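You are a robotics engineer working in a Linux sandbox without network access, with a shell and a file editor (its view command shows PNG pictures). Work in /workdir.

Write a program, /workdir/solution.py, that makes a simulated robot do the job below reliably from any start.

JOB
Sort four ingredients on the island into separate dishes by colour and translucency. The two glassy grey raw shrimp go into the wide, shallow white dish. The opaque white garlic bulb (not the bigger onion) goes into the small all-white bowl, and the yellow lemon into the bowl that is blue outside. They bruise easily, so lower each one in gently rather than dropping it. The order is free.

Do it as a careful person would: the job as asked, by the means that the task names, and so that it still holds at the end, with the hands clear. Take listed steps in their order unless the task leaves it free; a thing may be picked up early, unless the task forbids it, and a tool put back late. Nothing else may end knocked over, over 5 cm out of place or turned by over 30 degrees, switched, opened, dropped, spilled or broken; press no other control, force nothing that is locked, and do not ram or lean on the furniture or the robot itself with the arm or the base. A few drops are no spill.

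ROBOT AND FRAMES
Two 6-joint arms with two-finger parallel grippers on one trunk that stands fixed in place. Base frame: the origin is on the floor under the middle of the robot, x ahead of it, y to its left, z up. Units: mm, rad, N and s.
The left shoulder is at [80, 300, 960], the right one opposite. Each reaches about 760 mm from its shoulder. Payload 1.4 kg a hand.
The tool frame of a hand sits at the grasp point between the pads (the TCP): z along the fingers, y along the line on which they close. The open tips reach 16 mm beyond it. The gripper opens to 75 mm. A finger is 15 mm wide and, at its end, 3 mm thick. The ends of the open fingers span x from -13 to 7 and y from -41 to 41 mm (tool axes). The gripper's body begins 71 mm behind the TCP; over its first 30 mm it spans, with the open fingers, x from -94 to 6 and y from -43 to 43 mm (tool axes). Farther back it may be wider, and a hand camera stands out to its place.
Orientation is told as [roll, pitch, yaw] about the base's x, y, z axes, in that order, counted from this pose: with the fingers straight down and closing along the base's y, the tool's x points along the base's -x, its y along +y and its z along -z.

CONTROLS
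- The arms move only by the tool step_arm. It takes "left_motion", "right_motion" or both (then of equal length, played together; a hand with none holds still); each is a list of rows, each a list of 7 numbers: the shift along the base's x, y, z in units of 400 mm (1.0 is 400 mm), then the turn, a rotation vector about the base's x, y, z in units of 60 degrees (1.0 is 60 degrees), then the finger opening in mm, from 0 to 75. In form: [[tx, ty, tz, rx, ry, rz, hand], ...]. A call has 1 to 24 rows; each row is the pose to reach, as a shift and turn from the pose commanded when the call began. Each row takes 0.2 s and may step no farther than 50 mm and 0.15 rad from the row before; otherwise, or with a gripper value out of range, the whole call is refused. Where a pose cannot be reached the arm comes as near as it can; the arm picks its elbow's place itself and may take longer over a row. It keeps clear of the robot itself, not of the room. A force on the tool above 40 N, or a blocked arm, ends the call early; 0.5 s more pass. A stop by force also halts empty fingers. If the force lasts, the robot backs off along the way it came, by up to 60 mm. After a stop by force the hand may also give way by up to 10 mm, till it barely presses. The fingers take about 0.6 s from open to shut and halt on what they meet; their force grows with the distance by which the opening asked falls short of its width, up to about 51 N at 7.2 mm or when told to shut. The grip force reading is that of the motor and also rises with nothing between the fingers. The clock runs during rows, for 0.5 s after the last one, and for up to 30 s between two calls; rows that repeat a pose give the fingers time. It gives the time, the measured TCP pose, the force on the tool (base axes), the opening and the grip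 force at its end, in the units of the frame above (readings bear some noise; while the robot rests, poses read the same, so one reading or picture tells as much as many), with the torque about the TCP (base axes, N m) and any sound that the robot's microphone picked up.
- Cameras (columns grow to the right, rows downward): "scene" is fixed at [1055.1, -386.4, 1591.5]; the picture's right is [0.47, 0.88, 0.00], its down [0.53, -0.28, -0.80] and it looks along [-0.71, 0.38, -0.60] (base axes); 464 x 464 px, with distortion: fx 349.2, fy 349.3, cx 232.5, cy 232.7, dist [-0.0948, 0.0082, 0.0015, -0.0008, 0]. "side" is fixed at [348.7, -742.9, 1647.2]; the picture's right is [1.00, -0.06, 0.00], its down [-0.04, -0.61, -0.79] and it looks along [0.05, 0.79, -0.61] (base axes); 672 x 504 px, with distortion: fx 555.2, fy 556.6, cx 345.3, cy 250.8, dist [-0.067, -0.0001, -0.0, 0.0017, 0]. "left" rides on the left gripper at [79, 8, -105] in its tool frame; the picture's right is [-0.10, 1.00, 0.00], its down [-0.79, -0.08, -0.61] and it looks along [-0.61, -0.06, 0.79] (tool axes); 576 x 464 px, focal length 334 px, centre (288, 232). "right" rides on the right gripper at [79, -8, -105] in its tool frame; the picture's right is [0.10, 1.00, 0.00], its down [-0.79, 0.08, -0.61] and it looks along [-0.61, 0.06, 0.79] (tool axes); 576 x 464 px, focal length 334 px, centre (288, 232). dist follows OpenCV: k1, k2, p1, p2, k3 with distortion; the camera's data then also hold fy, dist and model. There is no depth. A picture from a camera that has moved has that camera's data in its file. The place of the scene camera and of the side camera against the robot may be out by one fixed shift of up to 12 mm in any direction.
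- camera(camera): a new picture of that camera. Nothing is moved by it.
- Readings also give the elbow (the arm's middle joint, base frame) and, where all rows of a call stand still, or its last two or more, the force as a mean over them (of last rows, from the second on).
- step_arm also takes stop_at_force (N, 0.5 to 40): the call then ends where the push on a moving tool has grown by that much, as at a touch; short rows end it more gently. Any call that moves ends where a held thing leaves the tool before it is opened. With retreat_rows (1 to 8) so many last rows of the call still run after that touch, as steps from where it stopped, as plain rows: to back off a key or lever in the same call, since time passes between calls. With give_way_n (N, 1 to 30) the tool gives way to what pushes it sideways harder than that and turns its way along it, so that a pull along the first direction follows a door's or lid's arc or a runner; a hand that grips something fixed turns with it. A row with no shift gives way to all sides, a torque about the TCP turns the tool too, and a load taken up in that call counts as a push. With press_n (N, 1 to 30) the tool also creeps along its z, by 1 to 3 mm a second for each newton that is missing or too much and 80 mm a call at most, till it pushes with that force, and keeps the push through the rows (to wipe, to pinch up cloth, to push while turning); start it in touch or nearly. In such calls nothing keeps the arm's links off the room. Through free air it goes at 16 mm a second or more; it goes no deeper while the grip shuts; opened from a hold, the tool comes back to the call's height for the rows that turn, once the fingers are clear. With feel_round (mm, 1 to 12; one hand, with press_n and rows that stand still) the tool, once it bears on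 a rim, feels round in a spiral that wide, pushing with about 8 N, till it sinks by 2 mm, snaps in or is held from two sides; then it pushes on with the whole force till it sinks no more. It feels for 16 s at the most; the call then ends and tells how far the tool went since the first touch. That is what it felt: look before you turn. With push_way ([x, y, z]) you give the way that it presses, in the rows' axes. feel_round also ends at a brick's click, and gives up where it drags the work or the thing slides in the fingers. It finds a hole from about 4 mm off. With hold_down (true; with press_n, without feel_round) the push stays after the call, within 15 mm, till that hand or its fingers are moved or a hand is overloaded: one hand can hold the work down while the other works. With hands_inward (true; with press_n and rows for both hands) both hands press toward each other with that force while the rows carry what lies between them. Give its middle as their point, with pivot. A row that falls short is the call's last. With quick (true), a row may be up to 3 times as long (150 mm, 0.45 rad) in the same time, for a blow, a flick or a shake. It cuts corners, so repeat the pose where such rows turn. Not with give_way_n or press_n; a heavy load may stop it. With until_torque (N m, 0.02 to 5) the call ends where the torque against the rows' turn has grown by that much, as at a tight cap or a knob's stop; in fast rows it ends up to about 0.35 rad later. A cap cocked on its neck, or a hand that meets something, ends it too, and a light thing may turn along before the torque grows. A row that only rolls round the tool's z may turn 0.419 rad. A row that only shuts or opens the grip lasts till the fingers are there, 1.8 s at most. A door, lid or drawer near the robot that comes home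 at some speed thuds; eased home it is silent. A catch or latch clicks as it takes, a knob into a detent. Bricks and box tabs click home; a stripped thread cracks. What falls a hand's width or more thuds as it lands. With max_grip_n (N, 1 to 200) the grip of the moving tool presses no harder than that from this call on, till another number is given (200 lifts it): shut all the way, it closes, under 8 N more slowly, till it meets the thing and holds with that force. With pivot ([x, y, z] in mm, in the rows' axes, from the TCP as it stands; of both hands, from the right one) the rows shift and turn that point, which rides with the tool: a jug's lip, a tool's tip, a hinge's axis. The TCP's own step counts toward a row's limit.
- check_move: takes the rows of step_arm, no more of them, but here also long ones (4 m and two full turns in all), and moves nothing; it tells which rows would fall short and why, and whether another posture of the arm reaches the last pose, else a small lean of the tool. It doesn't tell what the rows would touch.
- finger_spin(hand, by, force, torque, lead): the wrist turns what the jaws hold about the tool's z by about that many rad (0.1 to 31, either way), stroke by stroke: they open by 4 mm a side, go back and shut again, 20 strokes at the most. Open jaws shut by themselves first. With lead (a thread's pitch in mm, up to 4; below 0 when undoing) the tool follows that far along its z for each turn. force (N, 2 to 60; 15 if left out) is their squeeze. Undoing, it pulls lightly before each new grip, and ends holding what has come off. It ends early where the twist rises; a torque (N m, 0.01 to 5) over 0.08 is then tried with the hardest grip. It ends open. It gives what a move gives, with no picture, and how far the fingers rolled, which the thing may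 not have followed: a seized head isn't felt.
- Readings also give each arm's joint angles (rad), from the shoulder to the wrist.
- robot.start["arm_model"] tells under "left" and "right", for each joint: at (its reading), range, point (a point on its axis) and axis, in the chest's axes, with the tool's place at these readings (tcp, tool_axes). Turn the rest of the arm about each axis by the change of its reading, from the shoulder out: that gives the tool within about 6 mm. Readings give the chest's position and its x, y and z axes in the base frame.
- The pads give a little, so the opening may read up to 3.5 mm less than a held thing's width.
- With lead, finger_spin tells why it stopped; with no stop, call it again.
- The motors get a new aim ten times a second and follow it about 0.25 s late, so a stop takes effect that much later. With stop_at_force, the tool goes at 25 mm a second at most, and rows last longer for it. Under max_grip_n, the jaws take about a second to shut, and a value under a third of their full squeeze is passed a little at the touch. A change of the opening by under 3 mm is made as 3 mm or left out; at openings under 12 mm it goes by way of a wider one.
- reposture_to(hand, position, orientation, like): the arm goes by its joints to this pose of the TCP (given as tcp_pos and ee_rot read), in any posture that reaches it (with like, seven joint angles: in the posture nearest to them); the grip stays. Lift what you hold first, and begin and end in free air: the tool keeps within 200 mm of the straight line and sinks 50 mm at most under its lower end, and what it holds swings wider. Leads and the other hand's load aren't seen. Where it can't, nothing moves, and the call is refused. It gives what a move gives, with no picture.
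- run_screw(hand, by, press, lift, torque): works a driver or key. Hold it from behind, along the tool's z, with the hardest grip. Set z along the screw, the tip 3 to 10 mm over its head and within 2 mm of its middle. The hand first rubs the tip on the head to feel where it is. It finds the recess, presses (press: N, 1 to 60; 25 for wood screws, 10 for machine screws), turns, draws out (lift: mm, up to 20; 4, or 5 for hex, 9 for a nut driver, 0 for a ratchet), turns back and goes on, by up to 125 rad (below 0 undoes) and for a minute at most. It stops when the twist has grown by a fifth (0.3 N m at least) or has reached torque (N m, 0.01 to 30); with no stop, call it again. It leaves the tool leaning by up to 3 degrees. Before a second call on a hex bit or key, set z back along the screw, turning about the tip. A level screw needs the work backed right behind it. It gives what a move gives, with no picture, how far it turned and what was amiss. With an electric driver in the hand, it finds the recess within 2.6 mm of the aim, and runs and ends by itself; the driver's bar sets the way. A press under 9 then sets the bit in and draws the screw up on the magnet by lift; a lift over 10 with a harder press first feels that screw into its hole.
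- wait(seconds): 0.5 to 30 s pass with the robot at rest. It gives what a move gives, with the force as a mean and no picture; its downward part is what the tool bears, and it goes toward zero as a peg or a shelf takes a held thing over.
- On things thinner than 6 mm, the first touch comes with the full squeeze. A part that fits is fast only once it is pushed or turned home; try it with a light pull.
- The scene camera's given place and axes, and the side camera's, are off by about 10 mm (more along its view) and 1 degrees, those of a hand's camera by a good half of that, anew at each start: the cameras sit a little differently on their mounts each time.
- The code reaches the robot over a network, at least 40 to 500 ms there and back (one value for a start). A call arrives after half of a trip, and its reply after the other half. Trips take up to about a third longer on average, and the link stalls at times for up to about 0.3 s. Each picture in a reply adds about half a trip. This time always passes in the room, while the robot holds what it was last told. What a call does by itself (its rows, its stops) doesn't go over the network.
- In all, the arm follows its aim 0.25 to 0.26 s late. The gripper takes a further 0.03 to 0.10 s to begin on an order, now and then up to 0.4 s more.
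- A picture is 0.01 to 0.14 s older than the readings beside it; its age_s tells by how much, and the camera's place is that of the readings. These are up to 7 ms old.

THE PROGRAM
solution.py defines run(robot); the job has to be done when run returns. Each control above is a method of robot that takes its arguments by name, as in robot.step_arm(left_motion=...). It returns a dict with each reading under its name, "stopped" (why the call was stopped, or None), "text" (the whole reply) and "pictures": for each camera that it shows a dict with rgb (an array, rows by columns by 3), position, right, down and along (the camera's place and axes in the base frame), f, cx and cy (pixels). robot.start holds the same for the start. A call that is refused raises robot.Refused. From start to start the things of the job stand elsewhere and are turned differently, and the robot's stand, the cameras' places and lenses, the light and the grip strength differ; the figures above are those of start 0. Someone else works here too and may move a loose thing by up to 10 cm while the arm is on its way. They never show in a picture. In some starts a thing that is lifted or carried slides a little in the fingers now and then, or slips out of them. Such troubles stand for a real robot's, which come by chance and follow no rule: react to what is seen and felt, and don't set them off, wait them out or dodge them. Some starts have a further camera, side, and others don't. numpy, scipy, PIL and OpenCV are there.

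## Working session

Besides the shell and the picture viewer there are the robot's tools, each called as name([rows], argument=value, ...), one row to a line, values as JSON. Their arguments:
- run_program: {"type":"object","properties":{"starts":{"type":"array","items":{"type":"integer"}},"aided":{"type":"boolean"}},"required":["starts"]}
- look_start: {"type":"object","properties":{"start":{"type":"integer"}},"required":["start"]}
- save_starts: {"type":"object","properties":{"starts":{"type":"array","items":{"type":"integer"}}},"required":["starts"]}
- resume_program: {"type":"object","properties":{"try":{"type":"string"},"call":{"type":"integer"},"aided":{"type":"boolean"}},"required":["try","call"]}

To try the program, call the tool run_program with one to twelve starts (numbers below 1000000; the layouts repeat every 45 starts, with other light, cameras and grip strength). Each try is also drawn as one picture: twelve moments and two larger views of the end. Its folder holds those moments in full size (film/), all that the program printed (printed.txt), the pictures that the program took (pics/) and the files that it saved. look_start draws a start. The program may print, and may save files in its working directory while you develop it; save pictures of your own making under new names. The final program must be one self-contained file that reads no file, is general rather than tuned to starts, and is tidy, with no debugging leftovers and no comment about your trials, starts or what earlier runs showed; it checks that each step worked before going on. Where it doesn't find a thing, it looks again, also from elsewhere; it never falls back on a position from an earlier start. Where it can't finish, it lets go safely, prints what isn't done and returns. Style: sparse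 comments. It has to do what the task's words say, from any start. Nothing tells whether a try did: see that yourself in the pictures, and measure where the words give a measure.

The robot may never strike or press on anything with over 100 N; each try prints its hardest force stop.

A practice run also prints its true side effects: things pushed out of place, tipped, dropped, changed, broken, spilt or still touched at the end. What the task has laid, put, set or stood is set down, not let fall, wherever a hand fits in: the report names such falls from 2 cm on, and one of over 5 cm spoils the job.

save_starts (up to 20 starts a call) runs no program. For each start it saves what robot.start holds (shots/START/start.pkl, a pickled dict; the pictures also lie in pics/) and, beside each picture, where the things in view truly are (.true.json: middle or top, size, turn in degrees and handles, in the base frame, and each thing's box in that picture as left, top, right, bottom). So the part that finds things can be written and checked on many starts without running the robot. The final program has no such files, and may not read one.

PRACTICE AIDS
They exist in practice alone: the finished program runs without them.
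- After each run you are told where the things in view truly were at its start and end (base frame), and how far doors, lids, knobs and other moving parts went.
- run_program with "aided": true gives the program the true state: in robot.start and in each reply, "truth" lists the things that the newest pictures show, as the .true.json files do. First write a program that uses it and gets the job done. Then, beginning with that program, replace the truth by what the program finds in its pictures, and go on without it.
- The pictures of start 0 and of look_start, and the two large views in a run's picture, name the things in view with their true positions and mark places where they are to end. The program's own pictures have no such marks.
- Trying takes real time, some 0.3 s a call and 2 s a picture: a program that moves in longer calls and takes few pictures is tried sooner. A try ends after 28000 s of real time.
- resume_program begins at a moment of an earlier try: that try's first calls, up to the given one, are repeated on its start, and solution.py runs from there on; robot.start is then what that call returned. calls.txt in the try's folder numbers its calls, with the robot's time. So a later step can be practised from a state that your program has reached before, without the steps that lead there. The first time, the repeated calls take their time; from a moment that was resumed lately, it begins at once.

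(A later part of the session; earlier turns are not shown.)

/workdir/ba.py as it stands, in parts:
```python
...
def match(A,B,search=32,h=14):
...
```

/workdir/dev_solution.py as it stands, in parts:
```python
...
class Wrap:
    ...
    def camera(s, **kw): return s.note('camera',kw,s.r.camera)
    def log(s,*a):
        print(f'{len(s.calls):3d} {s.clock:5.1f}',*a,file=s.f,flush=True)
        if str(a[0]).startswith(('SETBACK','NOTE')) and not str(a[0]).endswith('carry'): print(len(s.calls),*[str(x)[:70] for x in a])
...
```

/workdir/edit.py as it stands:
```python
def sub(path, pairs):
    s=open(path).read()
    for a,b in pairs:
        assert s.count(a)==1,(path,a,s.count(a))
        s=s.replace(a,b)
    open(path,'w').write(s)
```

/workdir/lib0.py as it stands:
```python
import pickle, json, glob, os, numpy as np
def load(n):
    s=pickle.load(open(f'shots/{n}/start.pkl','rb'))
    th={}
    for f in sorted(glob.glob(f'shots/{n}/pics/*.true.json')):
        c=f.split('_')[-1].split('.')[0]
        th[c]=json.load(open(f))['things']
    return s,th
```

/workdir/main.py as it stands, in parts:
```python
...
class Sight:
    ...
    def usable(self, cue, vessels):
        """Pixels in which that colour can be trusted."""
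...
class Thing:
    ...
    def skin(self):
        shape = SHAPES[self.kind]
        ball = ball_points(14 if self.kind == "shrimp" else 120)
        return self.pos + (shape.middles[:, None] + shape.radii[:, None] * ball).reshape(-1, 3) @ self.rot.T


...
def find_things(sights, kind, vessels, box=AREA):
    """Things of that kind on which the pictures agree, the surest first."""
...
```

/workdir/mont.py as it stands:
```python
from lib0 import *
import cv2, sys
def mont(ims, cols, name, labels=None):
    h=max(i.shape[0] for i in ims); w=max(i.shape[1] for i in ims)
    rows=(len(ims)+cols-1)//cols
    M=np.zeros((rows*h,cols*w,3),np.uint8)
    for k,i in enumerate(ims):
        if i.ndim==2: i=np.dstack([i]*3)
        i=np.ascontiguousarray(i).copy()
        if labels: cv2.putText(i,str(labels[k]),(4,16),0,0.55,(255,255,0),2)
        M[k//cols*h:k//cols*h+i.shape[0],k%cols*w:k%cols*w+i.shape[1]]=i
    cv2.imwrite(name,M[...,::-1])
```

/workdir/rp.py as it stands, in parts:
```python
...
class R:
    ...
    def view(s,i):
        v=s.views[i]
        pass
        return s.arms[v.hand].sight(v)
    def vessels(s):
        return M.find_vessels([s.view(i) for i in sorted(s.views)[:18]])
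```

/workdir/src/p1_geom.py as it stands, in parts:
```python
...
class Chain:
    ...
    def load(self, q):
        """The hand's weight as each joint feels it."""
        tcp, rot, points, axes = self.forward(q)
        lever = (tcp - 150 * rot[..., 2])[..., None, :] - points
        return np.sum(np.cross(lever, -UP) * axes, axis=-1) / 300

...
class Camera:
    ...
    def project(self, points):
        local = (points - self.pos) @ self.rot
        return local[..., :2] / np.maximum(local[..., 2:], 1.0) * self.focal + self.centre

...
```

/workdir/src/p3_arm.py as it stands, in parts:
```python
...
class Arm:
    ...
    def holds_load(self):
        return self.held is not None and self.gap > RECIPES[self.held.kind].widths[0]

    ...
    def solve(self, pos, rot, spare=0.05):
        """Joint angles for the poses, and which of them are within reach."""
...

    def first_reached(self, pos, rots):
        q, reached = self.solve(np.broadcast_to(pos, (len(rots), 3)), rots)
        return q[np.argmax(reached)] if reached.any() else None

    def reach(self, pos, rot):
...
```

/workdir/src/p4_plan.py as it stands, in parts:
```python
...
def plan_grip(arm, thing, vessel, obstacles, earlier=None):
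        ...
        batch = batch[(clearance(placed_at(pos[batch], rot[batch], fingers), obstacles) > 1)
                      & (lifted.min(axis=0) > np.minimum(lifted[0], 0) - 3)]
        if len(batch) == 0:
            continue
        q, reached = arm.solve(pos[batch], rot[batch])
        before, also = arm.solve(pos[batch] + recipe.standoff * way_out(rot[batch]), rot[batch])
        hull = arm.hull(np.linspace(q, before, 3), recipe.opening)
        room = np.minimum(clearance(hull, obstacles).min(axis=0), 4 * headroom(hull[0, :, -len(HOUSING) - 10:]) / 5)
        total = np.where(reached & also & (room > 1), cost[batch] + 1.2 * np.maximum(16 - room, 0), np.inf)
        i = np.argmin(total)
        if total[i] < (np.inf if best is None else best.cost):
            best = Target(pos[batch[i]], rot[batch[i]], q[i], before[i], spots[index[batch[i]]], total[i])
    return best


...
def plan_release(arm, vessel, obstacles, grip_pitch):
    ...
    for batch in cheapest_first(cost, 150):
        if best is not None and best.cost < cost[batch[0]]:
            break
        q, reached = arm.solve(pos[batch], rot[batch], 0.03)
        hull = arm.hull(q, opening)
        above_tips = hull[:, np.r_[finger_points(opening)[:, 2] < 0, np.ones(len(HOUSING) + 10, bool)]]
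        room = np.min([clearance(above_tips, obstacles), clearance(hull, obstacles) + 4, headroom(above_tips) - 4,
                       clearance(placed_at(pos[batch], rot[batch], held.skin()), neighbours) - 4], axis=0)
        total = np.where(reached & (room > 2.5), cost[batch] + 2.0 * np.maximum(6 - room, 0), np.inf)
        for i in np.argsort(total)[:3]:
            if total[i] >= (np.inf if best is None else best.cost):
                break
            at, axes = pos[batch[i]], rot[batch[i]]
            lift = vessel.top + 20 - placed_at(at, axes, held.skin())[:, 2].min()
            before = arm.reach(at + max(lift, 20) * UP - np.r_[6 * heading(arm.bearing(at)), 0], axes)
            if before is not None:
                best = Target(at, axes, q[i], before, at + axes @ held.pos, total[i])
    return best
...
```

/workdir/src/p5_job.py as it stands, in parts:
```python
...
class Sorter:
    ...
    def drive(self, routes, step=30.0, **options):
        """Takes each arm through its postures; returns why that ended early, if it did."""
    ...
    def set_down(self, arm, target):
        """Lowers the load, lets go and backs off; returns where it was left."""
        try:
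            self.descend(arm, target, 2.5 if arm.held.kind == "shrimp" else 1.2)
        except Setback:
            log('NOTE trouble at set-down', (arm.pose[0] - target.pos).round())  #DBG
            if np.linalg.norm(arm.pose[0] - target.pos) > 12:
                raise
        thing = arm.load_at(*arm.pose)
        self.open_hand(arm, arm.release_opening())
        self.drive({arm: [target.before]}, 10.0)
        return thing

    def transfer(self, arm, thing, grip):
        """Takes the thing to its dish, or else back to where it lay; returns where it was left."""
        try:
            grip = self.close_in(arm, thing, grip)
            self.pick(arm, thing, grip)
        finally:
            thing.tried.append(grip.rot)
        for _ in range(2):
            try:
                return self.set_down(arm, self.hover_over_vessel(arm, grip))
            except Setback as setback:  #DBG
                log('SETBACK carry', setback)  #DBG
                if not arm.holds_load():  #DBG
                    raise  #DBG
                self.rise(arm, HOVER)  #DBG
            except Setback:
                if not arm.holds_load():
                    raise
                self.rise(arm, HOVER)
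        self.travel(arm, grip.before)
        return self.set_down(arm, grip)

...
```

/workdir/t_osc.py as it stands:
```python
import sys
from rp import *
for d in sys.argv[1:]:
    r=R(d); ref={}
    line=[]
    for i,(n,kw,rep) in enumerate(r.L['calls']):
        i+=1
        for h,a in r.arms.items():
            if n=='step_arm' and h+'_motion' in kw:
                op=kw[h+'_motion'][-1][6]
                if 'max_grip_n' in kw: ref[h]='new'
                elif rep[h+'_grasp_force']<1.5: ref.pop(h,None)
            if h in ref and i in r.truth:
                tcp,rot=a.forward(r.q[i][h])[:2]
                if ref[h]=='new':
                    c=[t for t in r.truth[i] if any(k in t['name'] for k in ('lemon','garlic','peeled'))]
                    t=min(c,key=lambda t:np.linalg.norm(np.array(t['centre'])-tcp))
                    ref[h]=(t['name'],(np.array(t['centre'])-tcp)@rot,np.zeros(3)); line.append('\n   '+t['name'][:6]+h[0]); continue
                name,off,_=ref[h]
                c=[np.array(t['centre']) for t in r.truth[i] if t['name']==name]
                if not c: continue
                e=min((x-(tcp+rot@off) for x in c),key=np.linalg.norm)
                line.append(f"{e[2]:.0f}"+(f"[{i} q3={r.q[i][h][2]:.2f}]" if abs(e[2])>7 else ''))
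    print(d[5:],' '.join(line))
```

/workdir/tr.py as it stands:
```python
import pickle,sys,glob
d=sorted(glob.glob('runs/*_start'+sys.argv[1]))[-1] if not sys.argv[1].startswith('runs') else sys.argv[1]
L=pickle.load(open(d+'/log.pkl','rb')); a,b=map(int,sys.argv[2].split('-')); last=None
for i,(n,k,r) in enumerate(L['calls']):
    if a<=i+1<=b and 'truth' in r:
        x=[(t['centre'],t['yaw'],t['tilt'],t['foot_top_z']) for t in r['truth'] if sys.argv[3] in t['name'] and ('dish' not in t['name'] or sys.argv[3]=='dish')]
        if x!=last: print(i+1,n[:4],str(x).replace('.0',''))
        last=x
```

```bash
cd /workdir && sed -n 46,62p runs/021_start83/log.txt | cut -c1-150; grep -E "^ ?9[3-8] " runs/021_start83/log.txt | cut -c1-150; python3 - <<'E'
import pickle,numpy as np
L=pickle.load(open('/workdir/runs/021_start83/log.pkl','rb'))
for i in list(range(42,52))+[94,95,96]:
    n,k,r=L['calls'][i-1]
    if n!='camera': print(i,r['clock'],r['left_tcp_pos'],r['left_ee_rot'],r['left_joint angles'],np.round(np.array(k['left_motion'][-1][:6])*[400,400,400,60,60,60],1))
E
```

```text
 42  77.9   drive l 13 [ 637.2  215.8 1046.1] miss [-5.8  2.2 -5.9] F [-4.2, 1.8, -2.2] gap 55.5 9.0 
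 43  77.9   slide 1.0
 43  77.9   rim [4.7 0.4] 0.8
 43  77.9   release [724.3 211.3 951.1] [11.9 -1.6 42.6] [  0. -54.  -8.] 9.7
 44  80.9   drive l 7 [ 712.8  210.8 1002.6] miss [ -5.6  -1.3 -24.6] F [7.5, -1.8, -0.1] gap 55.5 9.0 
 45  82.1   drive l 3 [ 717.6  211.  1037.4] miss [-3.5 -2.  -4.7] F [-9.7, -0.1, -4.3] gap 55.5 9.3 
 46  83.4   drive l 3 [ 718.1  211.6 1010.6] miss [ -3.5  -2.  -25.3] F [9.7, -2.0, 1.4] gap 55.5 9.1 
 47  84.6   drive l 3 [ 719.1  212.  1030.8] miss [ -2.3  -2.  -15.1] F [9.3, -2.4, 2.5] gap 55.5 9.4 
 48  85.9   drive l 3 [ 717.6  212.3 1026.9] miss [ -3.4  -1.7 -16.8] F [-8.2, 0.3, -4.8] gap 55.5 9.1 
 48  85.9   crept [-0.7  0.2 -0.3]
 49  85.9   slide 1.0
 50  90.7   drive l 18 [719.9 211.3 952. ] miss [-4.4 -0.1 -3.1] F [-8.8, 1.3, -2.2] gap 55.5 9.5 
 51  92.0   drive l 3 [723.4 209.9 954.2] miss [-3.5 -1.5 -0.4] F [-4.5, 0.9, -0.3] gap 55.5 9.6 
 52  93.3   drive l 3 [727.6 209.4 951. ] miss [ 0.2 -2.8 -1.8] F [15.6, -1.7, 3.2] gap 55.5 9.3 
 53  94.5   drive l 3 [725.3 212.  949.8] miss [-0.1 -1.4 -3. ] F [-0.3, -0.5, -1.8] gap 55.5 9.0 
 53  94.5   crept [ 1.   0.6 -1.3]
 54  96.0   drive l 3 [726.6 212.3 949.8] miss [ 1.2 -1.1 -3.1] F [9.4, -1.6, 2.2] gap 64.2 0.0 
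 93 173.6   drive l 13 [ 493.5   36.9 1027.8] miss [-0.2  2.2  0.8] F [-6.0, 4.1, -4.2] gap 18.2 6.0 
 94 173.6   slide -1.0
 94 173.6   rim [-2.5  1.1] 0.59
 94 173.6   release [526.9  40.3 936.6] [-20.   40.   18.4] [  0. -24. -31.] 5.0
 95 176.4   drive l 5 [520.9  41.2 993.9] miss [-0.7 -2.   4.4] F [-11.0, 5.4, -6.2] gap 18.2 5.3 
 96 177.6   drive l 3 [520.8  42.6 990.9] miss [-1.3 -1.9  4. ] F [3.1, -2.2, 2.1] gap 18.2 5.0 
 96 177.6   crept [-0.9 -0.6  1.3]
 97 177.6   slide -1.0
 98 181.2   drive l 11 [525.4  39.6 934.2] miss [-1.2 -0.6 -5.8] F [8.0, -4.5, 3.0] gap 18.2 5.3 
 98 181.2   crept [-1.3 -0.5 -1.7]
42 77.9 [644.5, 206.1, 1063.5] [-0.023, -0.907, -0.122] [0.159, 0.714, 0.0, 0.747, 0.773, 1.576, 0.023] [170.4 -95.8  69.7 -15.  -27.   28.8]
44 80.9 [719.5, 199.9, 1024.7] [-0.033, -1.054, -0.11] [0.15, 0.974, 0.0, 0.543, 0.571, 1.573, 0.021] [ 74.2  -2.5 -19.5  -1.5 -10.5   0.1]
45 82.1 [723.1, 200.3, 1060.8] [-0.043, -1.136, -0.1] [0.147, 0.949, 0.0, 0.503, 0.552, 1.571, 0.021] [ 2.2  1.  15.6 -0.3 -2.2 -0.1]
46 83.4 [724.4, 200.8, 1033.4] [-0.046, -1.089, -0.105] [0.145, 0.974, 0.0, 0.534, 0.545, 1.56, 0.019] [ 0.7  0.6 -6.3  0.1  0.6 -0.1]
47 84.6 [724.7, 201.3, 1054.1] [-0.042, -1.127, -0.108] [0.145, 0.962, 0.0, 0.503, 0.55, 1.562, 0.016] [-0.6  0.4 10.2 -0.  -1.1  0.1]
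48 85.9 [723.4, 201.6, 1050.1] [-0.04, -1.121, -0.11] [0.145, 0.948, 0.0, 0.541, 0.534, 1.562, 0.016] [-0.3  0.  -2.3  0.   0.2  0.1]
50 90.7 [727.6, 200.2, 973.5] [-0.033, -1.002, -0.115] [0.145, 1.047, 0.0, 0.572, 0.52, 1.564, 0.016] [  5.6  -3.2 -90.6   1.1   8.1  -0. ]
51 92.0 [730.9, 198.8, 975.9] [-0.035, -1.014, -0.115] [0.147, 1.063, 0.0, 0.541, 0.524, 1.564, 0.017] [ 2.5  0.  -0.4 -0.1 -0.4  0.1]
95 176.4 [526.8, 24.8, 1005.7] [-0.014, -0.555, -0.524] [0.529, 0.876, 0.0, 0.511, 1.199, 1.56, 0.005] [ 28.7   8.6 -38.9   2.6   3.8  -0. ]
96 177.6 [526.7, 26.2, 1002.4] [-0.009, -0.543, -0.532] [0.527, 0.89, 0.0, 0.494, 1.215, 1.559, -0.005] [ 0.5  1.3 -2.8  0.2  0.4 -0.1]
```

```bash
cd /workdir && python3 - <<'E'
from edit import sub
sub('src/p3_arm.py',[("""    def first_reached(self, pos, rots):
        q, reached = self.solve(np.broadcast_to(pos, (len(rots), 3)), rots)
        return q[np.argmax(reached)] if reached.any() else None
""","""    def strain(self, q):
        \"\"\"A cost for a nearly straight elbow, with which the arm is unsteady.\"\"\"
        return np.interp(q[:, 2] - self.chain.low[2], (0, 0.3), (5, 0))

    def first_reached(self, pos, rots):
        q, reached = self.solve(np.broadcast_to(pos, (len(rots), 3)), rots)
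        return q[np.argmin(np.where(reached, np.arange(len(q)) + self.strain(q), np.inf))] if reached.any() else None
""")])
sub('src/p4_plan.py',[("""        total = np.where(reached & also & (room > 1), cost[batch] + 1.2 * np.maximum(16 - room, 0), np.inf)
""","""        total = cost[batch] + 1.2 * np.maximum(16 - room, 0) + arm.strain(q) + arm.strain(before)
        total[~(reached & also & (room > 1))] = np.inf
"""),
("""        total = np.where(reached & (room > 2.5), cost[batch] + 2.0 * np.maximum(6 - room, 0), np.inf)
""","""        total = np.where(reached & (room > 2.5), cost[batch] + 2 * np.maximum(6 - room, 0) + arm.strain(q), np.inf)
""")])
sub('src/p5_job.py',[("""                log('SETBACK carry', setback)  #DBG
""","""                log('SETBACK carry', setback)  #DBG
                self.drive({arm: [arm.sent]})  #DBG
"""),("""            except Setback:
                if not arm.holds_load():
""","""            except Setback:
                self.drive({arm: [arm.sent]})
                if not arm.holds_load():
""")])
E
./build.sh; cat t_far.py | head -30
```

```text
from dv import *
from lib0 import load
np.set_printoptions(suppress=True)
s,_=load(0); arm=Arm(s,'left',Atlas())
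def best(r,pad,along,gp,open_extra=7,margin=4):
    ves=Vessel('bowl',np.array([80.+r,300.]))
    th=Thing('lemon',np.array([400,300,938.5]),np.eye(3)); rot=attitude(0.,np.radians(gp)); pos=th.pos+[along,0,0]-rot@pad
    held=Thing('lemon',(th.pos-pos)@rot,rot.T@th.rot)
    sh,pi=combinations(np.arange(-20,51,2.5),np.radians(np.arange(30,88,1.5)))
    rot=attitude(0*pi,pi); pos=at_height(ves.xy-sh[:,None]*[1,0],COUNTER)-rot@held.pos
    skin=placed_at(pos,rot,held.skin()); pos[:,2]+=np.max(ves.floor(skin)-skin[...,2],axis=1)
    pts=np.vstack([finger_points(55+open_extra),HOUSING]); ex=np.full(len(pos),np.inf)
    for e in np.arange(60,-1,-2.):
        P=placed_at(pos+e*UP,rot,pts); ex[(clearance(P,[ves])>=margin)&(headroom(P)>8)]=e
    ok=np.isfinite(ex); pos,rot,ex,sh,pi=pos[ok]+ex[ok,None]*UP,rot[ok],ex[ok],sh[ok],pi[ok]
    q,ok=arm.solve(pos,rot,0.03)
    h=(pos+rot@held.pos)[:,2]-946.5
    i=np.argmin(np.where(ok,h,999)); j=np.argmin(np.where(ok,ex+0.3*h,999))
    return f'drop {h[i]:.0f} free {ex[i]:.0f} short {sh[i]} p {np.degrees(pi[i]):.0f} | drop {h[j]:.0f} free {ex[j]:.0f} short {sh[j]} p {np.degrees(pi[j]):.0f}'
for r in (645,665,705):
    for pad,along,gp in (((-3,0,0),0,30),((-3,0,5),0,40),((2,0,7),0,40),((2,0,7),0,10),((2,0,7),10,10),((2,0,7),10,30),((2,0,7),-10,40),((2,0,7),-10,50),((3,0,10),0,40)):
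        print(r,pad,along,gp,best(r,np.array(pad,float),along,gp))
```

run_program(starts=[83,86,87,88,89,90,91,92], aided=true)

```text
start 83: the program ran to its end; ended at 248 s after 130 calls; force stops 0; side effects: none; picture: runs/022_start83/film.png
truly, at the start (base frame, mm): garlic bulb middle [510.0, -322.0, 936.0], turned 0.0 degrees; cereal bowl middle [717.0, -253.0, 944.0], turned -40.0 degrees; lemon middle [484.0, 296.0, 938.0], turned -38.0 degrees; cereal bowl middle [721.0, 208.0, 944.0], turned -5.0 degrees; peeled shrimp middle [472.0, -170.0, 916.0], turned -23.0 degrees; shrimp dish middle [570.0, 0.0, 932.0], turned 180.0 degrees; peeled shrimp middle [496.0, 206.0, 916.0], turned -128.0 degrees; oregano jar middle [590.0, -480.0, 960.0], turned 90.0 degrees; lid middle [590.0, -480.0, 1004.0], turned 90.0 degrees; paprika jar middle [560.0, -550.0, 960.0], turned 90.0 degrees; lid middle [560.0, -550.0, 1004.0], turned 90.0 degrees; salt shaker middle [580.0, -620.0, 954.0], turned 90.0 degrees
truly, at the end (base frame, mm): garlic bulb middle [741.0, -249.0, 949.0], turned 3.0 degrees; cereal bowl middle [717.0, -252.0, 944.0], turned -41.0 degrees; lemon middle [739.0, 196.0, 950.0], turned -8.0 degrees; cereal bowl middle [721.0, 208.0, 944.0], turned -5.0 degrees; peeled shrimp middle [552.0, -41.0, 921.0], turned 52.0 degrees; shrimp dish middle [570.0, 0.0, 932.0], turned 180.0 degrees; peeled shrimp middle [569.0, 35.0, 921.0], turned -163.0 degrees; lid middle [590.0, -480.0, 1004.0], turned 90.0 degrees; lid middle [560.0, -550.0, 1004.0], turned 90.0 degrees; oregano jar middle [590.0, -480.0, 960.0], turned 90.0 degrees; paprika jar middle [560.0, -550.0, 960.0], turned 90.0 degrees; salt shaker middle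 [580.0, -620.0, 954.0], turned 90.0 degrees
truly, parts that move: kitchen timer's dial turns from 0 (shut) to 355 (open) degrees: 0 at the start, 0 to 0 on the way, 0 at the end; heat dial turns from 0 (shut) to 180 (open) degrees: 0 at the start, 0 to 0 on the way, 0 at the end

start 86: the program ran to its end; ended at 243 s after 123 calls; force stops 0; side effects: none; picture: runs/022_start86/film.png
truly, at the start (base frame, mm): garlic bulb middle [497.0, -519.0, 936.0], turned -167.0 degrees; cereal bowl middle [661.0, -456.0, 944.0], turned 20.0 degrees; lemon middle [449.0, 209.0, 938.0], turned 138.0 degrees; cereal bowl middle [745.0, 53.0, 944.0], turned -78.0 degrees; peeled shrimp middle [507.0, -376.0, 916.0], turned -179.0 degrees; shrimp dish middle [498.0, -128.0, 932.0], turned -165.0 degrees; peeled shrimp middle [591.0, 83.0, 916.0], turned 102.0 degrees; paprika jar middle [510.0, -700.0, 960.0], turned 90.0 degrees; oregano jar middle [540.0, -630.0, 960.0], turned 90.0 degrees; lid middle [510.0, -700.0, 1004.0], turned 90.0 degrees; lid middle [540.0, -630.0, 1004.0], turned 90.0 degrees; salt shaker middle [530.0, -770.0, 954.0], turned 90.0 degrees; pepper mill middle [480.0, -850.0, 1000.0], turned 90.0 degrees; bamboo chopping board middle [671.0, 422.0, 915.0], turned 93.0 degrees
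truly, at the end (base frame, mm): garlic bulb middle [680.0, -462.0, 947.0], turned -150.0 degrees; cereal bowl middle [661.0, -456.0, 944.0], turned 20.0 degrees; lemon middle [748.0, 60.0, 946.0], turned 150.0 degrees; cereal bowl middle [745.0, 53.0, 944.0], turned -78.0 degrees; peeled shrimp middle [500.0, -171.0, 921.0], turned -128.0 degrees; shrimp dish middle [498.0, -128.0, 932.0], turned -165.0 degrees; peeled shrimp middle [495.0, -86.0, 921.0], turned 26.0 degrees; lid middle [540.0, -630.0, 1004.0], turned 90.0 degrees; oregano jar middle [540.0, -630.0, 960.0], turned 90.0 degrees; lid middle [510.0, -700.0, 1004.0], turned 90.0 degrees; bamboo chopping board middle [671.0, 422.0, 915.0], turned 93.0 degrees
truly, parts that move: kitchen timer's dial turns from 0 (shut) to 355 (open) degrees: 0 at the start, 0 to 0 on the way, 0 at the end; heat dial turns from 0 (shut) to 180 (open) degrees: 0 at the start, 0 to 0 on the way, 0 at the end
44 NOTE rim not found 0.0 75

start 87: the program ran to its end; ended at 265 s after 126 calls; force stops 0; side effects: none; picture: runs/022_start87/film.png
truly, at the start (base frame, mm): garlic bulb middle [515.0, -234.0, 936.0], turned -16.0 degrees; cereal bowl middle [667.0, -247.0, 944.0], turned 9.0 degrees; lemon middle [459.0, 461.0, 938.0], turned 151.0 degrees; cereal bowl middle [643.0, 273.0, 944.0], turned 162.0 degrees; peeled shrimp middle [589.0, -117.0, 916.0], turned 48.0 degrees; shrimp dish middle [520.0, 50.0, 932.0], turned 180.0 degrees; peeled shrimp middle [407.0, 299.0, 916.0], turned 11.0 degrees; oregano jar middle [540.0, -430.0, 960.0], turned 90.0 degrees; paprika jar middle [510.0, -500.0, 960.0], turned 90.0 degrees; lid middle [540.0, -430.0, 1004.0], turned 90.0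 degrees; lid middle [510.0, -500.0, 1004.0], turned 90.0 degrees; salt shaker middle [530.0, -570.0, 954.0], turned 90.0 degrees; pepper mill middle [480.0, -650.0, 1000.0], turned 90.0 degrees
truly, at the end (base frame, mm): garlic bulb middle [689.0, -246.0, 948.0], turned -28.0 degrees; cereal bowl middle [667.0, -247.0, 944.0], turned 9.0 degrees; lemon middle [652.0, 270.0, 946.0], turned 175.0 degrees; cereal bowl middle [643.0, 273.0, 944.0], turned 162.0 degrees; peeled shrimp middle [503.0, 6.0, 921.0], turned 60.0 degrees; shrimp dish middle [520.0, 50.0, 932.0], turned -180.0 degrees; peeled shrimp middle [523.0, 90.0, 921.0], turned 4.0 degrees; lid middle [540.0, -430.0, 1004.0], turned 90.0 degrees; lid middle [510.0, -500.0, 1004.0], turned 90.0 degrees; oregano jar middle [540.0, -430.0, 960.0], turned 90.0 degrees; paprika jar middle [510.0, -500.0, 960.0], turned 90.0 degrees; salt shaker middle [530.0, -570.0, 954.0], turned 90.0 degrees; pepper mill middle [480.0, -650.0, 1000.0], turned 90.0 degrees
truly, parts that move: kitchen timer's dial turns from 0 (shut) to 355 (open) degrees: 0 at the start, 0 to 0 on the way, 0 at the end; heat dial turns from 0 (shut) to 180 (open) degrees: 0 at the start, 0 to 0 on the way, 0 at the end

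start 88: the program ran to its end; ended at 233 s after 132 calls; force stops 0; side effects: none; picture: runs/022_start88/film.png
truly, at the start (base frame, mm): garlic bulb middle [450.0, -238.0, 936.0], turned 120.0 degrees; cereal bowl middle [662.0, -135.0, 944.0], turned -123.0 degrees; lemon middle [445.0, 545.0, 938.0], turned 102.0 degrees; cereal bowl middle [739.0, 330.0, 944.0], turned -173.0 degrees; peeled shrimp middle [486.0, -81.0, 916.0], turned 141.0 degrees; shrimp dish middle [506.0, 151.0, 932.0], turned -177.0 degrees; peeled shrimp middle [465.0, 387.0, 916.0], turned -166.0 degrees; paprika jar middle [510.0, -400.0, 960.0], turned 90.0 degrees; oregano jar middle [540.0, -330.0, 960.0], turned 90.0 degrees; lid middle [510.0, -400.0, 1004.0], turned 90.0 degrees; lid middle [540.0, -330.0, 1004.0], turned 90.0 degrees; salt shaker middle [530.0, -470.0, 954.0], turned 90.0 degrees; pepper mill middle [480.0, -550.0, 1000.0], turned 90.0 degrees; hot sauce bottle middle [500.0, -650.0, 1001.0], turned 90.0 degrees
truly, at the end (base frame, mm): garlic bulb middle [682.0, -128.0, 948.0], turned 120.0 degrees; cereal bowl middle [662.0, -135.0, 944.0], turned -123.0 degrees; lemon middle [753.0, 330.0, 948.0], turned 11.0 degrees; cereal bowl middle [739.0, 330.0, 944.0], turned -173.0 degrees; peeled shrimp middle [488.0, 109.0, 921.0], turned 118.0 degrees; shrimp dish middle [506.0, 151.0, 932.0], turned -177.0 degrees; peeled shrimp middle [484.0, 189.0, 921.0], turned -175.0 degrees; lid middle [510.0, -400.0, 1004.0], turned 90.0 degrees; paprika jar middle [510.0, -400.0, 960.0], turned 90.0 degrees; lid middle [540.0, -330.0, 1004.0], turned 90.0 degrees; oregano jar middle [540.0, -330.0, 960.0], turned 90.0 degrees; pepper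 mill middle [480.0, -550.0, 1000.0], turned 90.0 degrees; salt shaker middle [530.0, -470.0, 954.0], turned 90.0 degrees; hot sauce bottle middle [500.0, -650.0, 1001.0], turned 90.0 degrees
truly, parts that move: kitchen timer's dial turns from 0 (shut) to 355 (open) degrees: 0 at the start, 0 to 0 on the way, 0 at the end; heat dial turns from 0 (shut) to 180 (open) degrees: 0 at the start, 0 to 0 on the way, 0 at the end
118 NOTE rim not found 0.0 75

start 89: the program ran to its end; ended at 245 s after 136 calls; force stops 0; side effects: none; picture: runs/022_start89/film.png
truly, at the start (base frame, mm): garlic bulb middle [526.0, -335.0, 936.0], turned 16.0 degrees; cereal bowl middle [659.0, -298.0, 944.0], turned 7.0 degrees; lemon middle [497.0, 328.0, 938.0], turned -82.0 degrees; cereal bowl middle [711.0, 248.0, 944.0], turned 71.0 degrees; peeled shrimp middle [460.0, -264.0, 916.0], turned -98.0 degrees; shrimp dish middle [570.0, 0.0, 932.0], turned 180.0 degrees; peeled shrimp middle [475.0, 217.0, 916.0], turned 132.0 degrees; oregano jar middle [590.0, -480.0, 960.0], turned 90.0 degrees; lid middle [590.0, -480.0, 1004.0], turned 90.0 degrees; paprika jar middle [560.0, -550.0, 960.0], turned 90.0 degrees; lid middle [560.0, -550.0, 1004.0], turned 90.0 degrees; salt shaker middle [580.0, -620.0, 954.0], turned 90.0 degrees
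truly, at the end (base frame, mm): garlic bulb middle [680.0, -296.0, 947.0], turned 15.0 degrees; cereal bowl middle [659.0, -298.0, 944.0], turned 7.0 degrees; lemon middle [728.0, 243.0, 949.0], turned -6.0 degrees; cereal bowl middle [711.0, 248.0, 944.0], turned 71.0 degrees; peeled shrimp middle [552.0, -36.0, 921.0], turned -96.0 degrees; shrimp dish middle [570.0, 0.0, 932.0], turned -180.0 degrees; peeled shrimp middle [552.0, 58.0, 921.0], turned 171.0 degrees; lid middle [590.0, -480.0, 1004.0], turned 90.0 degrees; lid middle [560.0, -550.0, 1004.0], turned 90.0 degrees; oregano jar middle [590.0, -480.0, 960.0], turned 90.0 degrees; paprika jar middle [560.0, -550.0, 960.0], turned 90.0 degrees; salt shaker middle [580.0, -620.0, 954.0], turned 90.0 degrees
truly, parts that move: kitchen timer's dial turns from 0 (shut) to 355 (open) degrees: 0 at the start, 0 to 0 on the way, 0 at the end; heat dial turns from 0 (shut) to 180 (open) degrees: 0 at the start, 0 to 0 on the way, 0 at the end

start 90: the program ran to its end; ended at 218 s after 118 calls; force stops 0; side effects: none; picture: runs/022_start90/film.png
truly, at the start (base frame, mm): garlic bulb middle [369.0, -267.0, 936.0], turned 74.0 degrees; cereal bowl middle [550.0, -160.0, 944.0], turned 90.0 degrees; lemon middle [450.0, 244.0, 938.0], turned -31.0 degrees; cereal bowl middle [615.0, 278.0, 944.0], turned 3.0 degrees; peeled shrimp middle [413.0, -172.0, 916.0], turned 48.0 degrees; shrimp dish middle [420.0, 50.0, 932.0], turned 180.0 degrees; peeled shrimp middle [361.0, 250.0, 916.0], turned -67.0 degrees; lid middle [410.0, -500.0, 1004.0], turned 90.0 degrees; paprika jar middle [410.0, -500.0, 960.0], turned 90.0 degrees; lid middle [440.0, -430.0, 1004.0], turned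 90.0 degrees; oregano jar middle [440.0, -430.0, 960.0], turned 90.0 degrees; pepper mill middle [380.0, -650.0, 1000.0], turned 90.0 degrees; bamboo chopping board middle [571.0, 622.0, 915.0], turned 93.0 degrees; glass lid middle [665.0, -520.0, 949.0], turned 115.0 degrees
truly, at the end (base frame, mm): garlic bulb middle [555.0, -157.0, 944.0], turned 90.0 degrees; cereal bowl middle [550.0, -160.0, 944.0], turned 90.0 degrees; lemon middle [623.0, 280.0, 948.0], turned -5.0 degrees; cereal bowl middle [615.0, 278.0, 944.0], turned 3.0 degrees; peeled shrimp middle [443.0, -14.0, 921.0], turned 119.0 degrees; shrimp dish middle [420.0, 50.0, 932.0], turned -180.0 degrees; peeled shrimp middle [433.0, 57.0, 919.0], turned -141.0 degrees; lid middle [440.0, -430.0, 1004.0], turned 90.0 degrees; lid middle [410.0, -500.0, 1004.0], turned 90.0 degrees; oregano jar middle [440.0, -430.0, 960.0], turned 90.0 degrees; paprika jar middle [410.0, -500.0, 960.0], turned 90.0 degrees; salt shaker middle [430.0, -570.0, 954.0], turned 90.0 degrees; pepper mill middle [380.0, -650.0, 1000.0], turned 90.0 degrees
truly, parts that move: heat dial turns from 0 (shut) to 180 (open) degrees: 0 at the start, 0 to 0 on the way, 0 at the end; kitchen timer's dial turns from 0 (shut) to 355 (open) degrees: 0 at the start, 0 to 0 on the way, 0 at the end
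89 SETBACK stopped in row 17 (left hand): the held thing left the tool; the comma

start 91: the program ran to its end; ended at 229 s after 126 calls; force stops 0; side effects: none; picture: runs/022_start91/film.png
truly, at the start (base frame, mm): garlic bulb middle [365.0, -258.0, 936.0], turned -116.0 degrees; cereal bowl middle [597.0, -286.0, 944.0], turned -4.0 degrees; lemon middle [372.0, 277.0, 938.0], turned -162.0 degrees; cereal bowl middle [742.0, 196.0, 944.0], turned -126.0 degrees; peeled shrimp middle [416.0, -156.0, 916.0], turned 133.0 degrees; shrimp dish middle [429.0, 2.0, 932.0], turned 180.0 degrees; peeled shrimp middle [473.0, 275.0, 916.0], turned -5.0 degrees; paprika jar middle [460.0, -550.0, 960.0], turned 90.0 degrees; lid middle [490.0, -480.0, 1004.0], turned 90.0 degrees; oregano jar middle [490.0, -480.0, 960.0], turned 90.0 degrees; pepper mill middle [430.0, -700.0, 1000.0], turned 90.0 degrees; bamboo chopping board middle [621.0, 572.0, 915.0], turned 93.0 degrees
truly, at the end (base frame, mm): garlic bulb middle [605.0, -287.0, 944.0], turned -115.0 degrees; cereal bowl middle [597.0, -286.0, 944.0], turned -4.0 degrees; lemon middle [752.0, 204.0, 946.0], turned 178.0 degrees; cereal bowl middle [743.0, 196.0, 944.0], turned -126.0 degrees; peeled shrimp middle [413.0, -41.0, 921.0], turned 110.0 degrees; shrimp dish middle [429.0, 2.0, 932.0], turned 180.0 degrees; peeled shrimp middle [409.0, 41.0, 921.0], turned 13.0 degrees; lid middle [490.0, -480.0, 1004.0], turned 90.0 degrees; oregano jar middle [490.0, -480.0, 960.0], turned 90.0 degrees; lid middle [460.0, -550.0, 1004.0], turned 90.0 degrees; paprika jar middle [460.0, -550.0, 960.0], turned 90.0 degrees; salt shaker middle [480.0, -620.0, 954.0], turned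 90.0 degrees; pepper mill middle [430.0, -700.0, 1000.0], turned 90.0 degrees
truly, parts that move: heat dial turns from 0 (shut) to 180 (open) degrees: 0 at the start, 0 to 0 on the way, 0 at the end; kitchen timer's dial turns from 0 (shut) to 355 (open) degrees: 0 at the start, 0 to 0 on the way, 0 at the end

start 92: the program ran to its end; ended at 226 s after 128 calls; force stops 0; side effects: none; picture: runs/022_start92/film.png
truly, at the start (base frame, mm): garlic bulb middle [378.0, -429.0, 936.0], turned 134.0 degrees; cereal bowl middle [611.0, -279.0, 944.0], turned 31.0 degrees; lemon middle [540.0, 253.0, 938.0], turned 135.0 degrees; cereal bowl middle [709.0, 156.0, 944.0], turned -132.0 degrees; peeled shrimp middle [371.0, -268.0, 916.0], turned 119.0 degrees; shrimp dish middle [456.0, 46.0, 932.0], turned 180.0 degrees; peeled shrimp middle [359.0, 282.0, 916.0], turned 55.0 degrees; lid middle [460.0, -550.0, 1004.0], turned 90.0 degrees; paprika jar middle [460.0, -550.0, 960.0], turned 90.0 degrees; lid middle [490.0, -480.0, 1004.0], turned 90.0 degrees; oregano jar middle [490.0, -480.0, 960.0], turned 90.0 degrees; salt shaker middle [480.0, -620.0, 954.0], turned 90.0 degrees; pepper mill middle [430.0, -700.0, 1000.0], turned 90.0 degrees; hot sauce bottle middle [450.0, -800.0, 1001.0], turned 90.0 degrees; lid middle [450.0, -800.0, 1087.0], turned 90.0 degrees; bamboo chopping board middle [621.0, 572.0, 915.0], turned 93.0 degrees
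truly, at the end (base frame, mm): garlic bulb middle [618.0, -276.0, 944.0], turned 152.0 degrees; cereal bowl middle [611.0, -279.0, 944.0], turned 31.0 degrees; lemon middle [722.0, 144.0, 948.0], turned 168.0 degrees; cereal bowl middle [709.0, 156.0, 944.0], turned -132.0 degrees; peeled shrimp middle [439.0, 3.0, 921.0], turned 116.0 degrees; shrimp dish middle [456.0, 46.0, 932.0], turned 180.0 degrees; peeled shrimp middle [453.0, 88.0, 921.0], turned 40.0 degrees; lid middle [490.0, -480.0, 1004.0], turned 90.0 degrees; oregano jar middle [490.0, -480.0, 960.0], turned 90.0 degrees; lid middle [460.0, -550.0, 1004.0], turned 90.0 degrees; paprika jar middle [460.0, -550.0, 960.0], turned 90.0 degrees; salt shaker middle [480.0, -620.0, 954.0], turned 90.0 degrees; pepper mill middle [430.0, -700.0, 1000.0], turned 90.0 degrees
truly, parts that move: kitchen timer's dial turns from 0 (shut) to 355 (open) degrees: 0 at the start, 0 to 0 on the way, 0 at the end; heat dial turns from 0 (shut) to 180 (open) degrees: 0 at the start, 0 to 0 on the way, 0 at the end
```

```bash
cd /workdir && python3 t_osc.py runs/022* | grep "\[\|start"; grep -E "^ ?(8[0-9]|9[0-5]) " runs/022_start90/log.txt | cut -c1-150; python3 tr.py 90 80-95 peeled; grep -h "release" runs/022*/log.txt runs/020*/log.txt | awk '{print $0}' | grep -v "1[4-9]\.[0-9]\] \[" | cut -c1-120 | sort -k12 | head -60
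```

```text
022_start83 
022_start86 
022_start87 
022_start88 
022_start89 
022_start90 
022_start91 
022_start92 
 80 146.4   spot shrimp [([1.2, 0.7, 0.0], 0, 1, np.float64(0.92))]
 80 146.4   grip (array([366.2, 236.1, 926. ]), array([  0., -10.,  72.]), np.float64(12.0))
 81 149.2   drive l 5 [365.6 232.2 960.7] miss [ 0.3 -1.2  2.8] F [1.0, -0.1, 1.3] gap 51.0 0.1 
 81 149.2   crept [ 0.3 -1.2  2.8]
 82 149.2   spot shrimp [([0.7, -0.5, 0.0], -1, 0, np.float64(0.9))]
 82 149.2   grip (array([366.7, 235.5, 926. ]), array([ -0., -10.,  71.]), np.float64(12.0))
 83 152.3   drive l 8 [367.6 234.2 934.1] miss [ 0.8 -1.   4.2] F [-0.1, -0.8, 1.8] gap 36.0 0.0 
 84 153.7   drive l 3 [366.9 234.8 928.7] miss [ 0.7 -1.2  3.6] F [1.2, 0.2, 2.8] gap 36.0 0.0 
 85 154.9   drive l 3 [366.1 235.8 926.7] miss [ 0.  -0.6  3.3] F [-1.7, -0.7, 1.5] gap 36.0 0.0 
 85 154.9   crept [-0.6  0.3  0.7]
 86 157.4   drive l 3 [366.  235.8 926.6] miss [-0.1 -0.6  3.2] F [-0.6, 0.0, -0.1] gap 19.1 5.1 
 87 159.5   drive l 7 [365.  234.2 952.6] miss [-0.8  1.3 -5.2] F [-0.3, 0.6, -1.7] gap 19.1 5.0 
 88 163.9    TEXT stopped in row 17 (left hand): the held thing left the tool; the commanded pose is now the measured one []
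 88 163.9   drive l 20 [ 359.5  102.  1018.9] miss [ 1.8 18.9 -8.1] F [-0.8, 1.4, -0.2] gap 15.9 0.1 stopped in row 17 (left hand): the held thing lef
 88 163.9 SETBACK carry stopped in row 17 (left hand): the held thing left the tool; the commanded pose is now the measured one
 89 165.2   drive l 3 [ 359.3  101.8 1019. ] miss [-0.2 -0.2  0.1] F [-0.8, 0.4, -0.6] gap 11.5 0.1 
 89 165.2 SETBACK stopped in row 17 (left hand): the held thing left the tool; the commanded pose is now the measured one
 90 166.6   drive l 3 [ 359.4  101.9 1019. ] miss [-0.1 -0.1  0.1] F [-0.1, 0.5, 0.4] gap 26.6 0.0 
 91 168.3   drive l 5 [ 355.2  104.  1039.3] miss [ 0.4 -0.9 -0.7] F [0.7, 0.4, 0.3] gap 26.6 0.1 
 92 170.6   drive l 8 [ 234.1  182.5 1111.9] miss [ 2.  -1.6  1.9] F [2.8, -1.0, 3.4] gap 75.0 0.1 
 93 170.6   spot shrimp [([58.5, -50.6, 0.0], 32, -1, np.float64(0.92))]
 93 170.6   left shrimp [431.  56. 922.]
 93 170.6   grip (array([ 415.8, -158.7,  926.4]), array([  0., -30., -17.]), np.float64(7.8))
 93 170.6 == shrimp right [ 413. -169.  916.]
 94 174.0   drive l 8 [ 260.2  339.3 1082.5] miss [ 0.2 -0.7  2.5] F [0.2, -1.8, 1.4] gap 75.0 0.0 
 95 177.1   drive r 12 [ 352.1 -144.6 1038.5] miss [ 0.1 -2.1 -1.5] F [-1.7, -3.3, -2.6] gap 74.7 0.0 
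80 came [([413, -172, 916], 48, 4, [907, 924]), ([361, 250, 916], -67, 4, [907, 924])]
86 step [([413, -172, 916], 48, 4, [907, 924]), ([362, 250, 916], -64, 5, [907, 925])]
87 step [([413, -172, 916], 48, 4, [907, 924]), ([362, 250, 942], -64, 4, [933, 950])]
88 step [([413, -172, 916], 48, 4, [907, 924]), ([433, 57, 919], -141, 170, [909, 930])]
 91 166.9   release [420.   45.4 935.4] [-20.  40.  16.] [  0.  -8. -39.] 1.8
 95 179.8   release [544.2  41.7 935.8] [ 0. 40. 16.] [  0. -32. -31.] 1.5
112 234.7   release [507.9 -44.3 939. ] [-40.   40.   20.8] [  0. -32. -37.] 9.7
 43  92.2   release [636.8 268.4 947.1] [ 0.   0.  39.7] [  0. -36.  -3.] 2.8
 71 139.7   release [ 670.8 -464.6  941.4] [15.4 -4.2 33.8] [  0. -48. -15.] 7.5
 70 132.6   release [ 725.1 -246.   944.2] [15.9  1.3 36.3] [  0. -54.   5.] 19.5
 69 121.0   release [ 720.8 -188.8  950.7] [11.8  2.  41.3] [  0. -54.  10.] 18.0
 44  75.3   release [734.6 304.  954. ] [16.   0.1 43.3] [  0. -57.   0.] 8.8
 46  82.3   release [742.3 327.1 968.8] [ 0.   0.  56.7] [  0. -63.   2.] 21.8
 66 120.9   release [ 548.2 -159.2  941. ] [ 0.   0.  32.5] [  0. -21.  16.] 0.4
 42  69.9   release [588.9 222.4 946.8] [ 0.   0.  39.4] [ -0. -27.  -8.] 0.9
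 42  85.2   release [640.9 268.8 945.6] [ 0.   0.  39.8] [ -0. -36.  -3.] 2.1
 76 136.7   release [ 662.7 -291.8  941.1] [12.   0.2 35.2] [ -0. -45.   1.] 7.7
 68 143.7   release [ 677.6 -250.2  942.3] [15.9  1.3 33.3] [ -0. -45.   5.] 5.9
 43  77.5   release [701.2 242.6 950.4] [ 8.  -0.7 41.7] [ -0. -48.  -5.] 7.1
 70 126.5   release [ 675.9 -132.1  941.9] [15.4  4.2 33.5] [ -0. -48.  15.] 8.6
 75 133.0   release [ 723.2 -246.3  947.2] [12.   1.  41.3] [ -0. -54.   5.] 19.7
 45  78.7   release [724.8 211.8 951. ] [11.9 -1.6 42.6] [ -0. -54.  -8.] 9.7
 51  86.6   release [725.3 211.4 951. ] [11.9 -1.6 42.6] [ -0. -54.  -8.] 9.7
 41  67.8   release [698.3  95.2 971. ] [-11.4   3.7  58.3] [ -0. -60. -18.] 25.1
121 210.3   release [499.5  53.7 935.5] [-20.  60.  17.] [  0. -16. -33.] 4.2
 43  77.3   release [608.9 275.5 947.1] [-4.   0.2 39.1] [  0. -30.  -3.] 1.3
100 179.2   release [536.8 -53.3 935.6] [-20.  -40.   20.5] [  0. -32.  31.] 7.8
 44  74.9   release [705.4 302.2 949.5] [12.   0.  42.5] [  0. -51.   0.] 7.5
 49  87.9   release [710.3 252.6 949.4] [12.  -0.9 42.4] [  0. -51.  -4.] 7.4
 41  81.4   release [715.8 342.1 951.4] [16.   1.  42.9] [  0. -54.   4.] 9.1
 44  84.4   release [728.8 211.6 952.9] [15.9 -2.1 45.3] [  0. -57.  -8.] 13.2
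 41  85.8   release [717.9 182.6 954.6] [15.8 -2.8 45.2] [ -0. -57. -10.] 11.7
 45  74.1   release [738.1 338.4 968.5] [-8.  -0.5 57.9] [  0. -60.   3.] 23.2
 42  74.6   release [736.8 192.8 973.7] [-11.9   1.9  58.8] [  0. -66.  -9.] 25.9
 46  90.3   release [717.   57.1 985.1] [-30.   11.1  65.6] [ -0. -66. -20.] 37.1
 67 136.1   release [ 539.2 -326.8  942.8] [ 0.   0.  32.5] [  0. -21.  -3.] 0.5
 66 113.6   release [ 555.9 -333.4  942.9] [ 0.   0.  32.5] [  0. -21.  -4.] 0.3
 66 121.8   release [ 596.8 -290.8  943.4] [ 0.   0.  32.4] [  0. -27.   1.] 0.9
 69 124.8   release [ 614.8 -276.5  940.4] [ 0.   0.  32.6] [  0. -30.   2.] 3.2
 69 119.3   release [ 622.  -238.2  942.5] [ 0.   0.  32.2] [  0. -30.   6.] 0.9
 65 132.3   release [ 604.4 -157.2  941.9] [ 0.   0.  32.5] [  0. -30.  15.] 1.0
 71 125.2   release [ 713.1 -254.1  952.7] [16.   1.1 44. ] [  0. -54.   4.] 17.6
 67 111.9   release [ 599.1 -289.7  940.5] [ 0.   0.  32.4] [ -0. -24.   1.] 2.7
 66 139.3   release [ 613.2 -319.9  942.2] [ 0.   0.  32.5] [ -0. -27.  -2.] 0.8
 70 119.5   release [ 595.7 -160.5  941.5] [ 0.   0.  32.3] [ -0. -27.  15.] 0.6
 43  77.9   release [721.8 155.4 960.6] [ 7.8 -1.7 49. ] [ -0. -60. -12.] 18.4
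```

```bash
cd /workdir && cat > t_moves.py <<'E'
import re,sys,glob,numpy as np
for d in sys.argv[1:]:
    out=[]
    for l in open(d+'/log.txt'):
        m=re.match(r'\s*(\d+) +[\d.]+ +spot (\w+) \[\(\[([-\d.]+), ([-\d.]+)',l)
        if m and np.hypot(float(m[3]),float(m[4]))>20: out.append(f'{m[1]}:{m[2]}({m[3]},{m[4]})')
        m=re.match(r'\s*(\d+) +[\d.]+ +rim \[ *([-\d.]+) +([-\d.]+)',l)
        if m and np.hypot(float(m[2]),float(m[3]))>9: out.append(f'{m[1]}:rim({m[2]},{m[3]})')
    if out: print(d[5:],*out)
E
python3 t_moves.py runs/019* runs/02* runs/010_start{47,49,52,53,54,55,58,60}
```

```text
019_start70 89:shrimp(61.8,-2.7)
019_start73 59:lemon(32.7,-0.9)
019_start74 55:lemon(26.1,-6.6)
020_start78 79:garlic(-78.5,233.7)
020_start79 87:shrimp(11.1,-97.4)
020_start80 53:lemon(22.7,4.1) 76:garlic(-42.8,4.5)
020_start85 118:shrimp(60.6,117.9)
022_start83 57:lemon(21.8,-11.4) 86:shrimp(93.1,11.2)
022_start86 57:lemon(23.2,0.1)
022_start87 82:shrimp(56.4,-49.6)
022_start88 57:lemon(25.7,1.2)
022_start90 93:shrimp(58.5,-50.6)
022_start92 85:shrimp(15.6,-54.8)
010_start49 36:shrimp(-79.1,27.5)
010_start53 127:lemon(25.6,-4.9)
010_start55 54:shrimp(80.0,30.9) 78:shrimp(6.5,-73.3) 132:lemon(29.4,-3.7)
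010_start60 35:shrimp(-59.8,61.4)
```

```bash
cd /workdir && grep -E "^ ?79 " runs/020_start78/log.txt | cut -c1-250; grep -E "^ ?7[68] " runs/020_start80/log.txt | cut -c1-250; cat > t_d.py <<'E'
from rp import *
from mont import mont
ims=[]
for name,i in ((78,79),(80,76)):
    r=R(name); V=r.vessels(); vs=list(V.values()); s=r.view(i)
    im=s.rgb.copy()
    for t in M.find_things([s],'garlic',vs):
        print(t.pos.round(),t.score)
        cv2.polylines(im,[cv2.convexHull(np.int32(s.camera.project(t.skin())))],True,(255,0,0))
    ims+= [im,np.dstack([np.uint8((s.cues['pink'].astype(float)+.06)*1270)*s.usable('pink',vs)]*3)]
mont(ims,2,'view/a.png',list(range(4)))
E
python3 t_d.py
```

```text
 79 135.8   spot garlic [([-78.5, 233.7, -2.0], 39, 1, np.float64(0.75)), ([2.4, 1.6, 0.0], 39, 0, np.float64(0.7))]
 79 135.8   left garlic [ 628. -237.  939.]
 79 135.8   grip (array([486.8, 207.9, 926. ]), array([  0., -10.,   6.]), np.float64(6.6))
 79 135.8 == shrimp left [490. 218. 916.]
 76 129.9   spot garlic [([-42.8, 4.5, 0.0], -26, 1, np.float64(0.73))]
 76 129.9   left garlic [ 516. -329.  939.]
 76 129.9   grip (array([ 386.3, -340.3,  926. ]), array([  0., -10.,  36.]), np.float64(9.1))
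 76 129.9 == shrimp right [ 387. -328.  916.]
 78 133.1   spot shrimp [([-0.4, -0.3, 0.0], 3, 0, np.float64(0.91))]
 78 133.1   grip (array([ 386.6, -340.7,  926. ]), array([ -0., -10.,  38.]), np.float64(9.6))
[546.  -5. 937.] 0.7563436453475071
[ 628. -236.  939.] 0.6980644757136796
[ 515. -332.  939.] 0.7288206056274036
```

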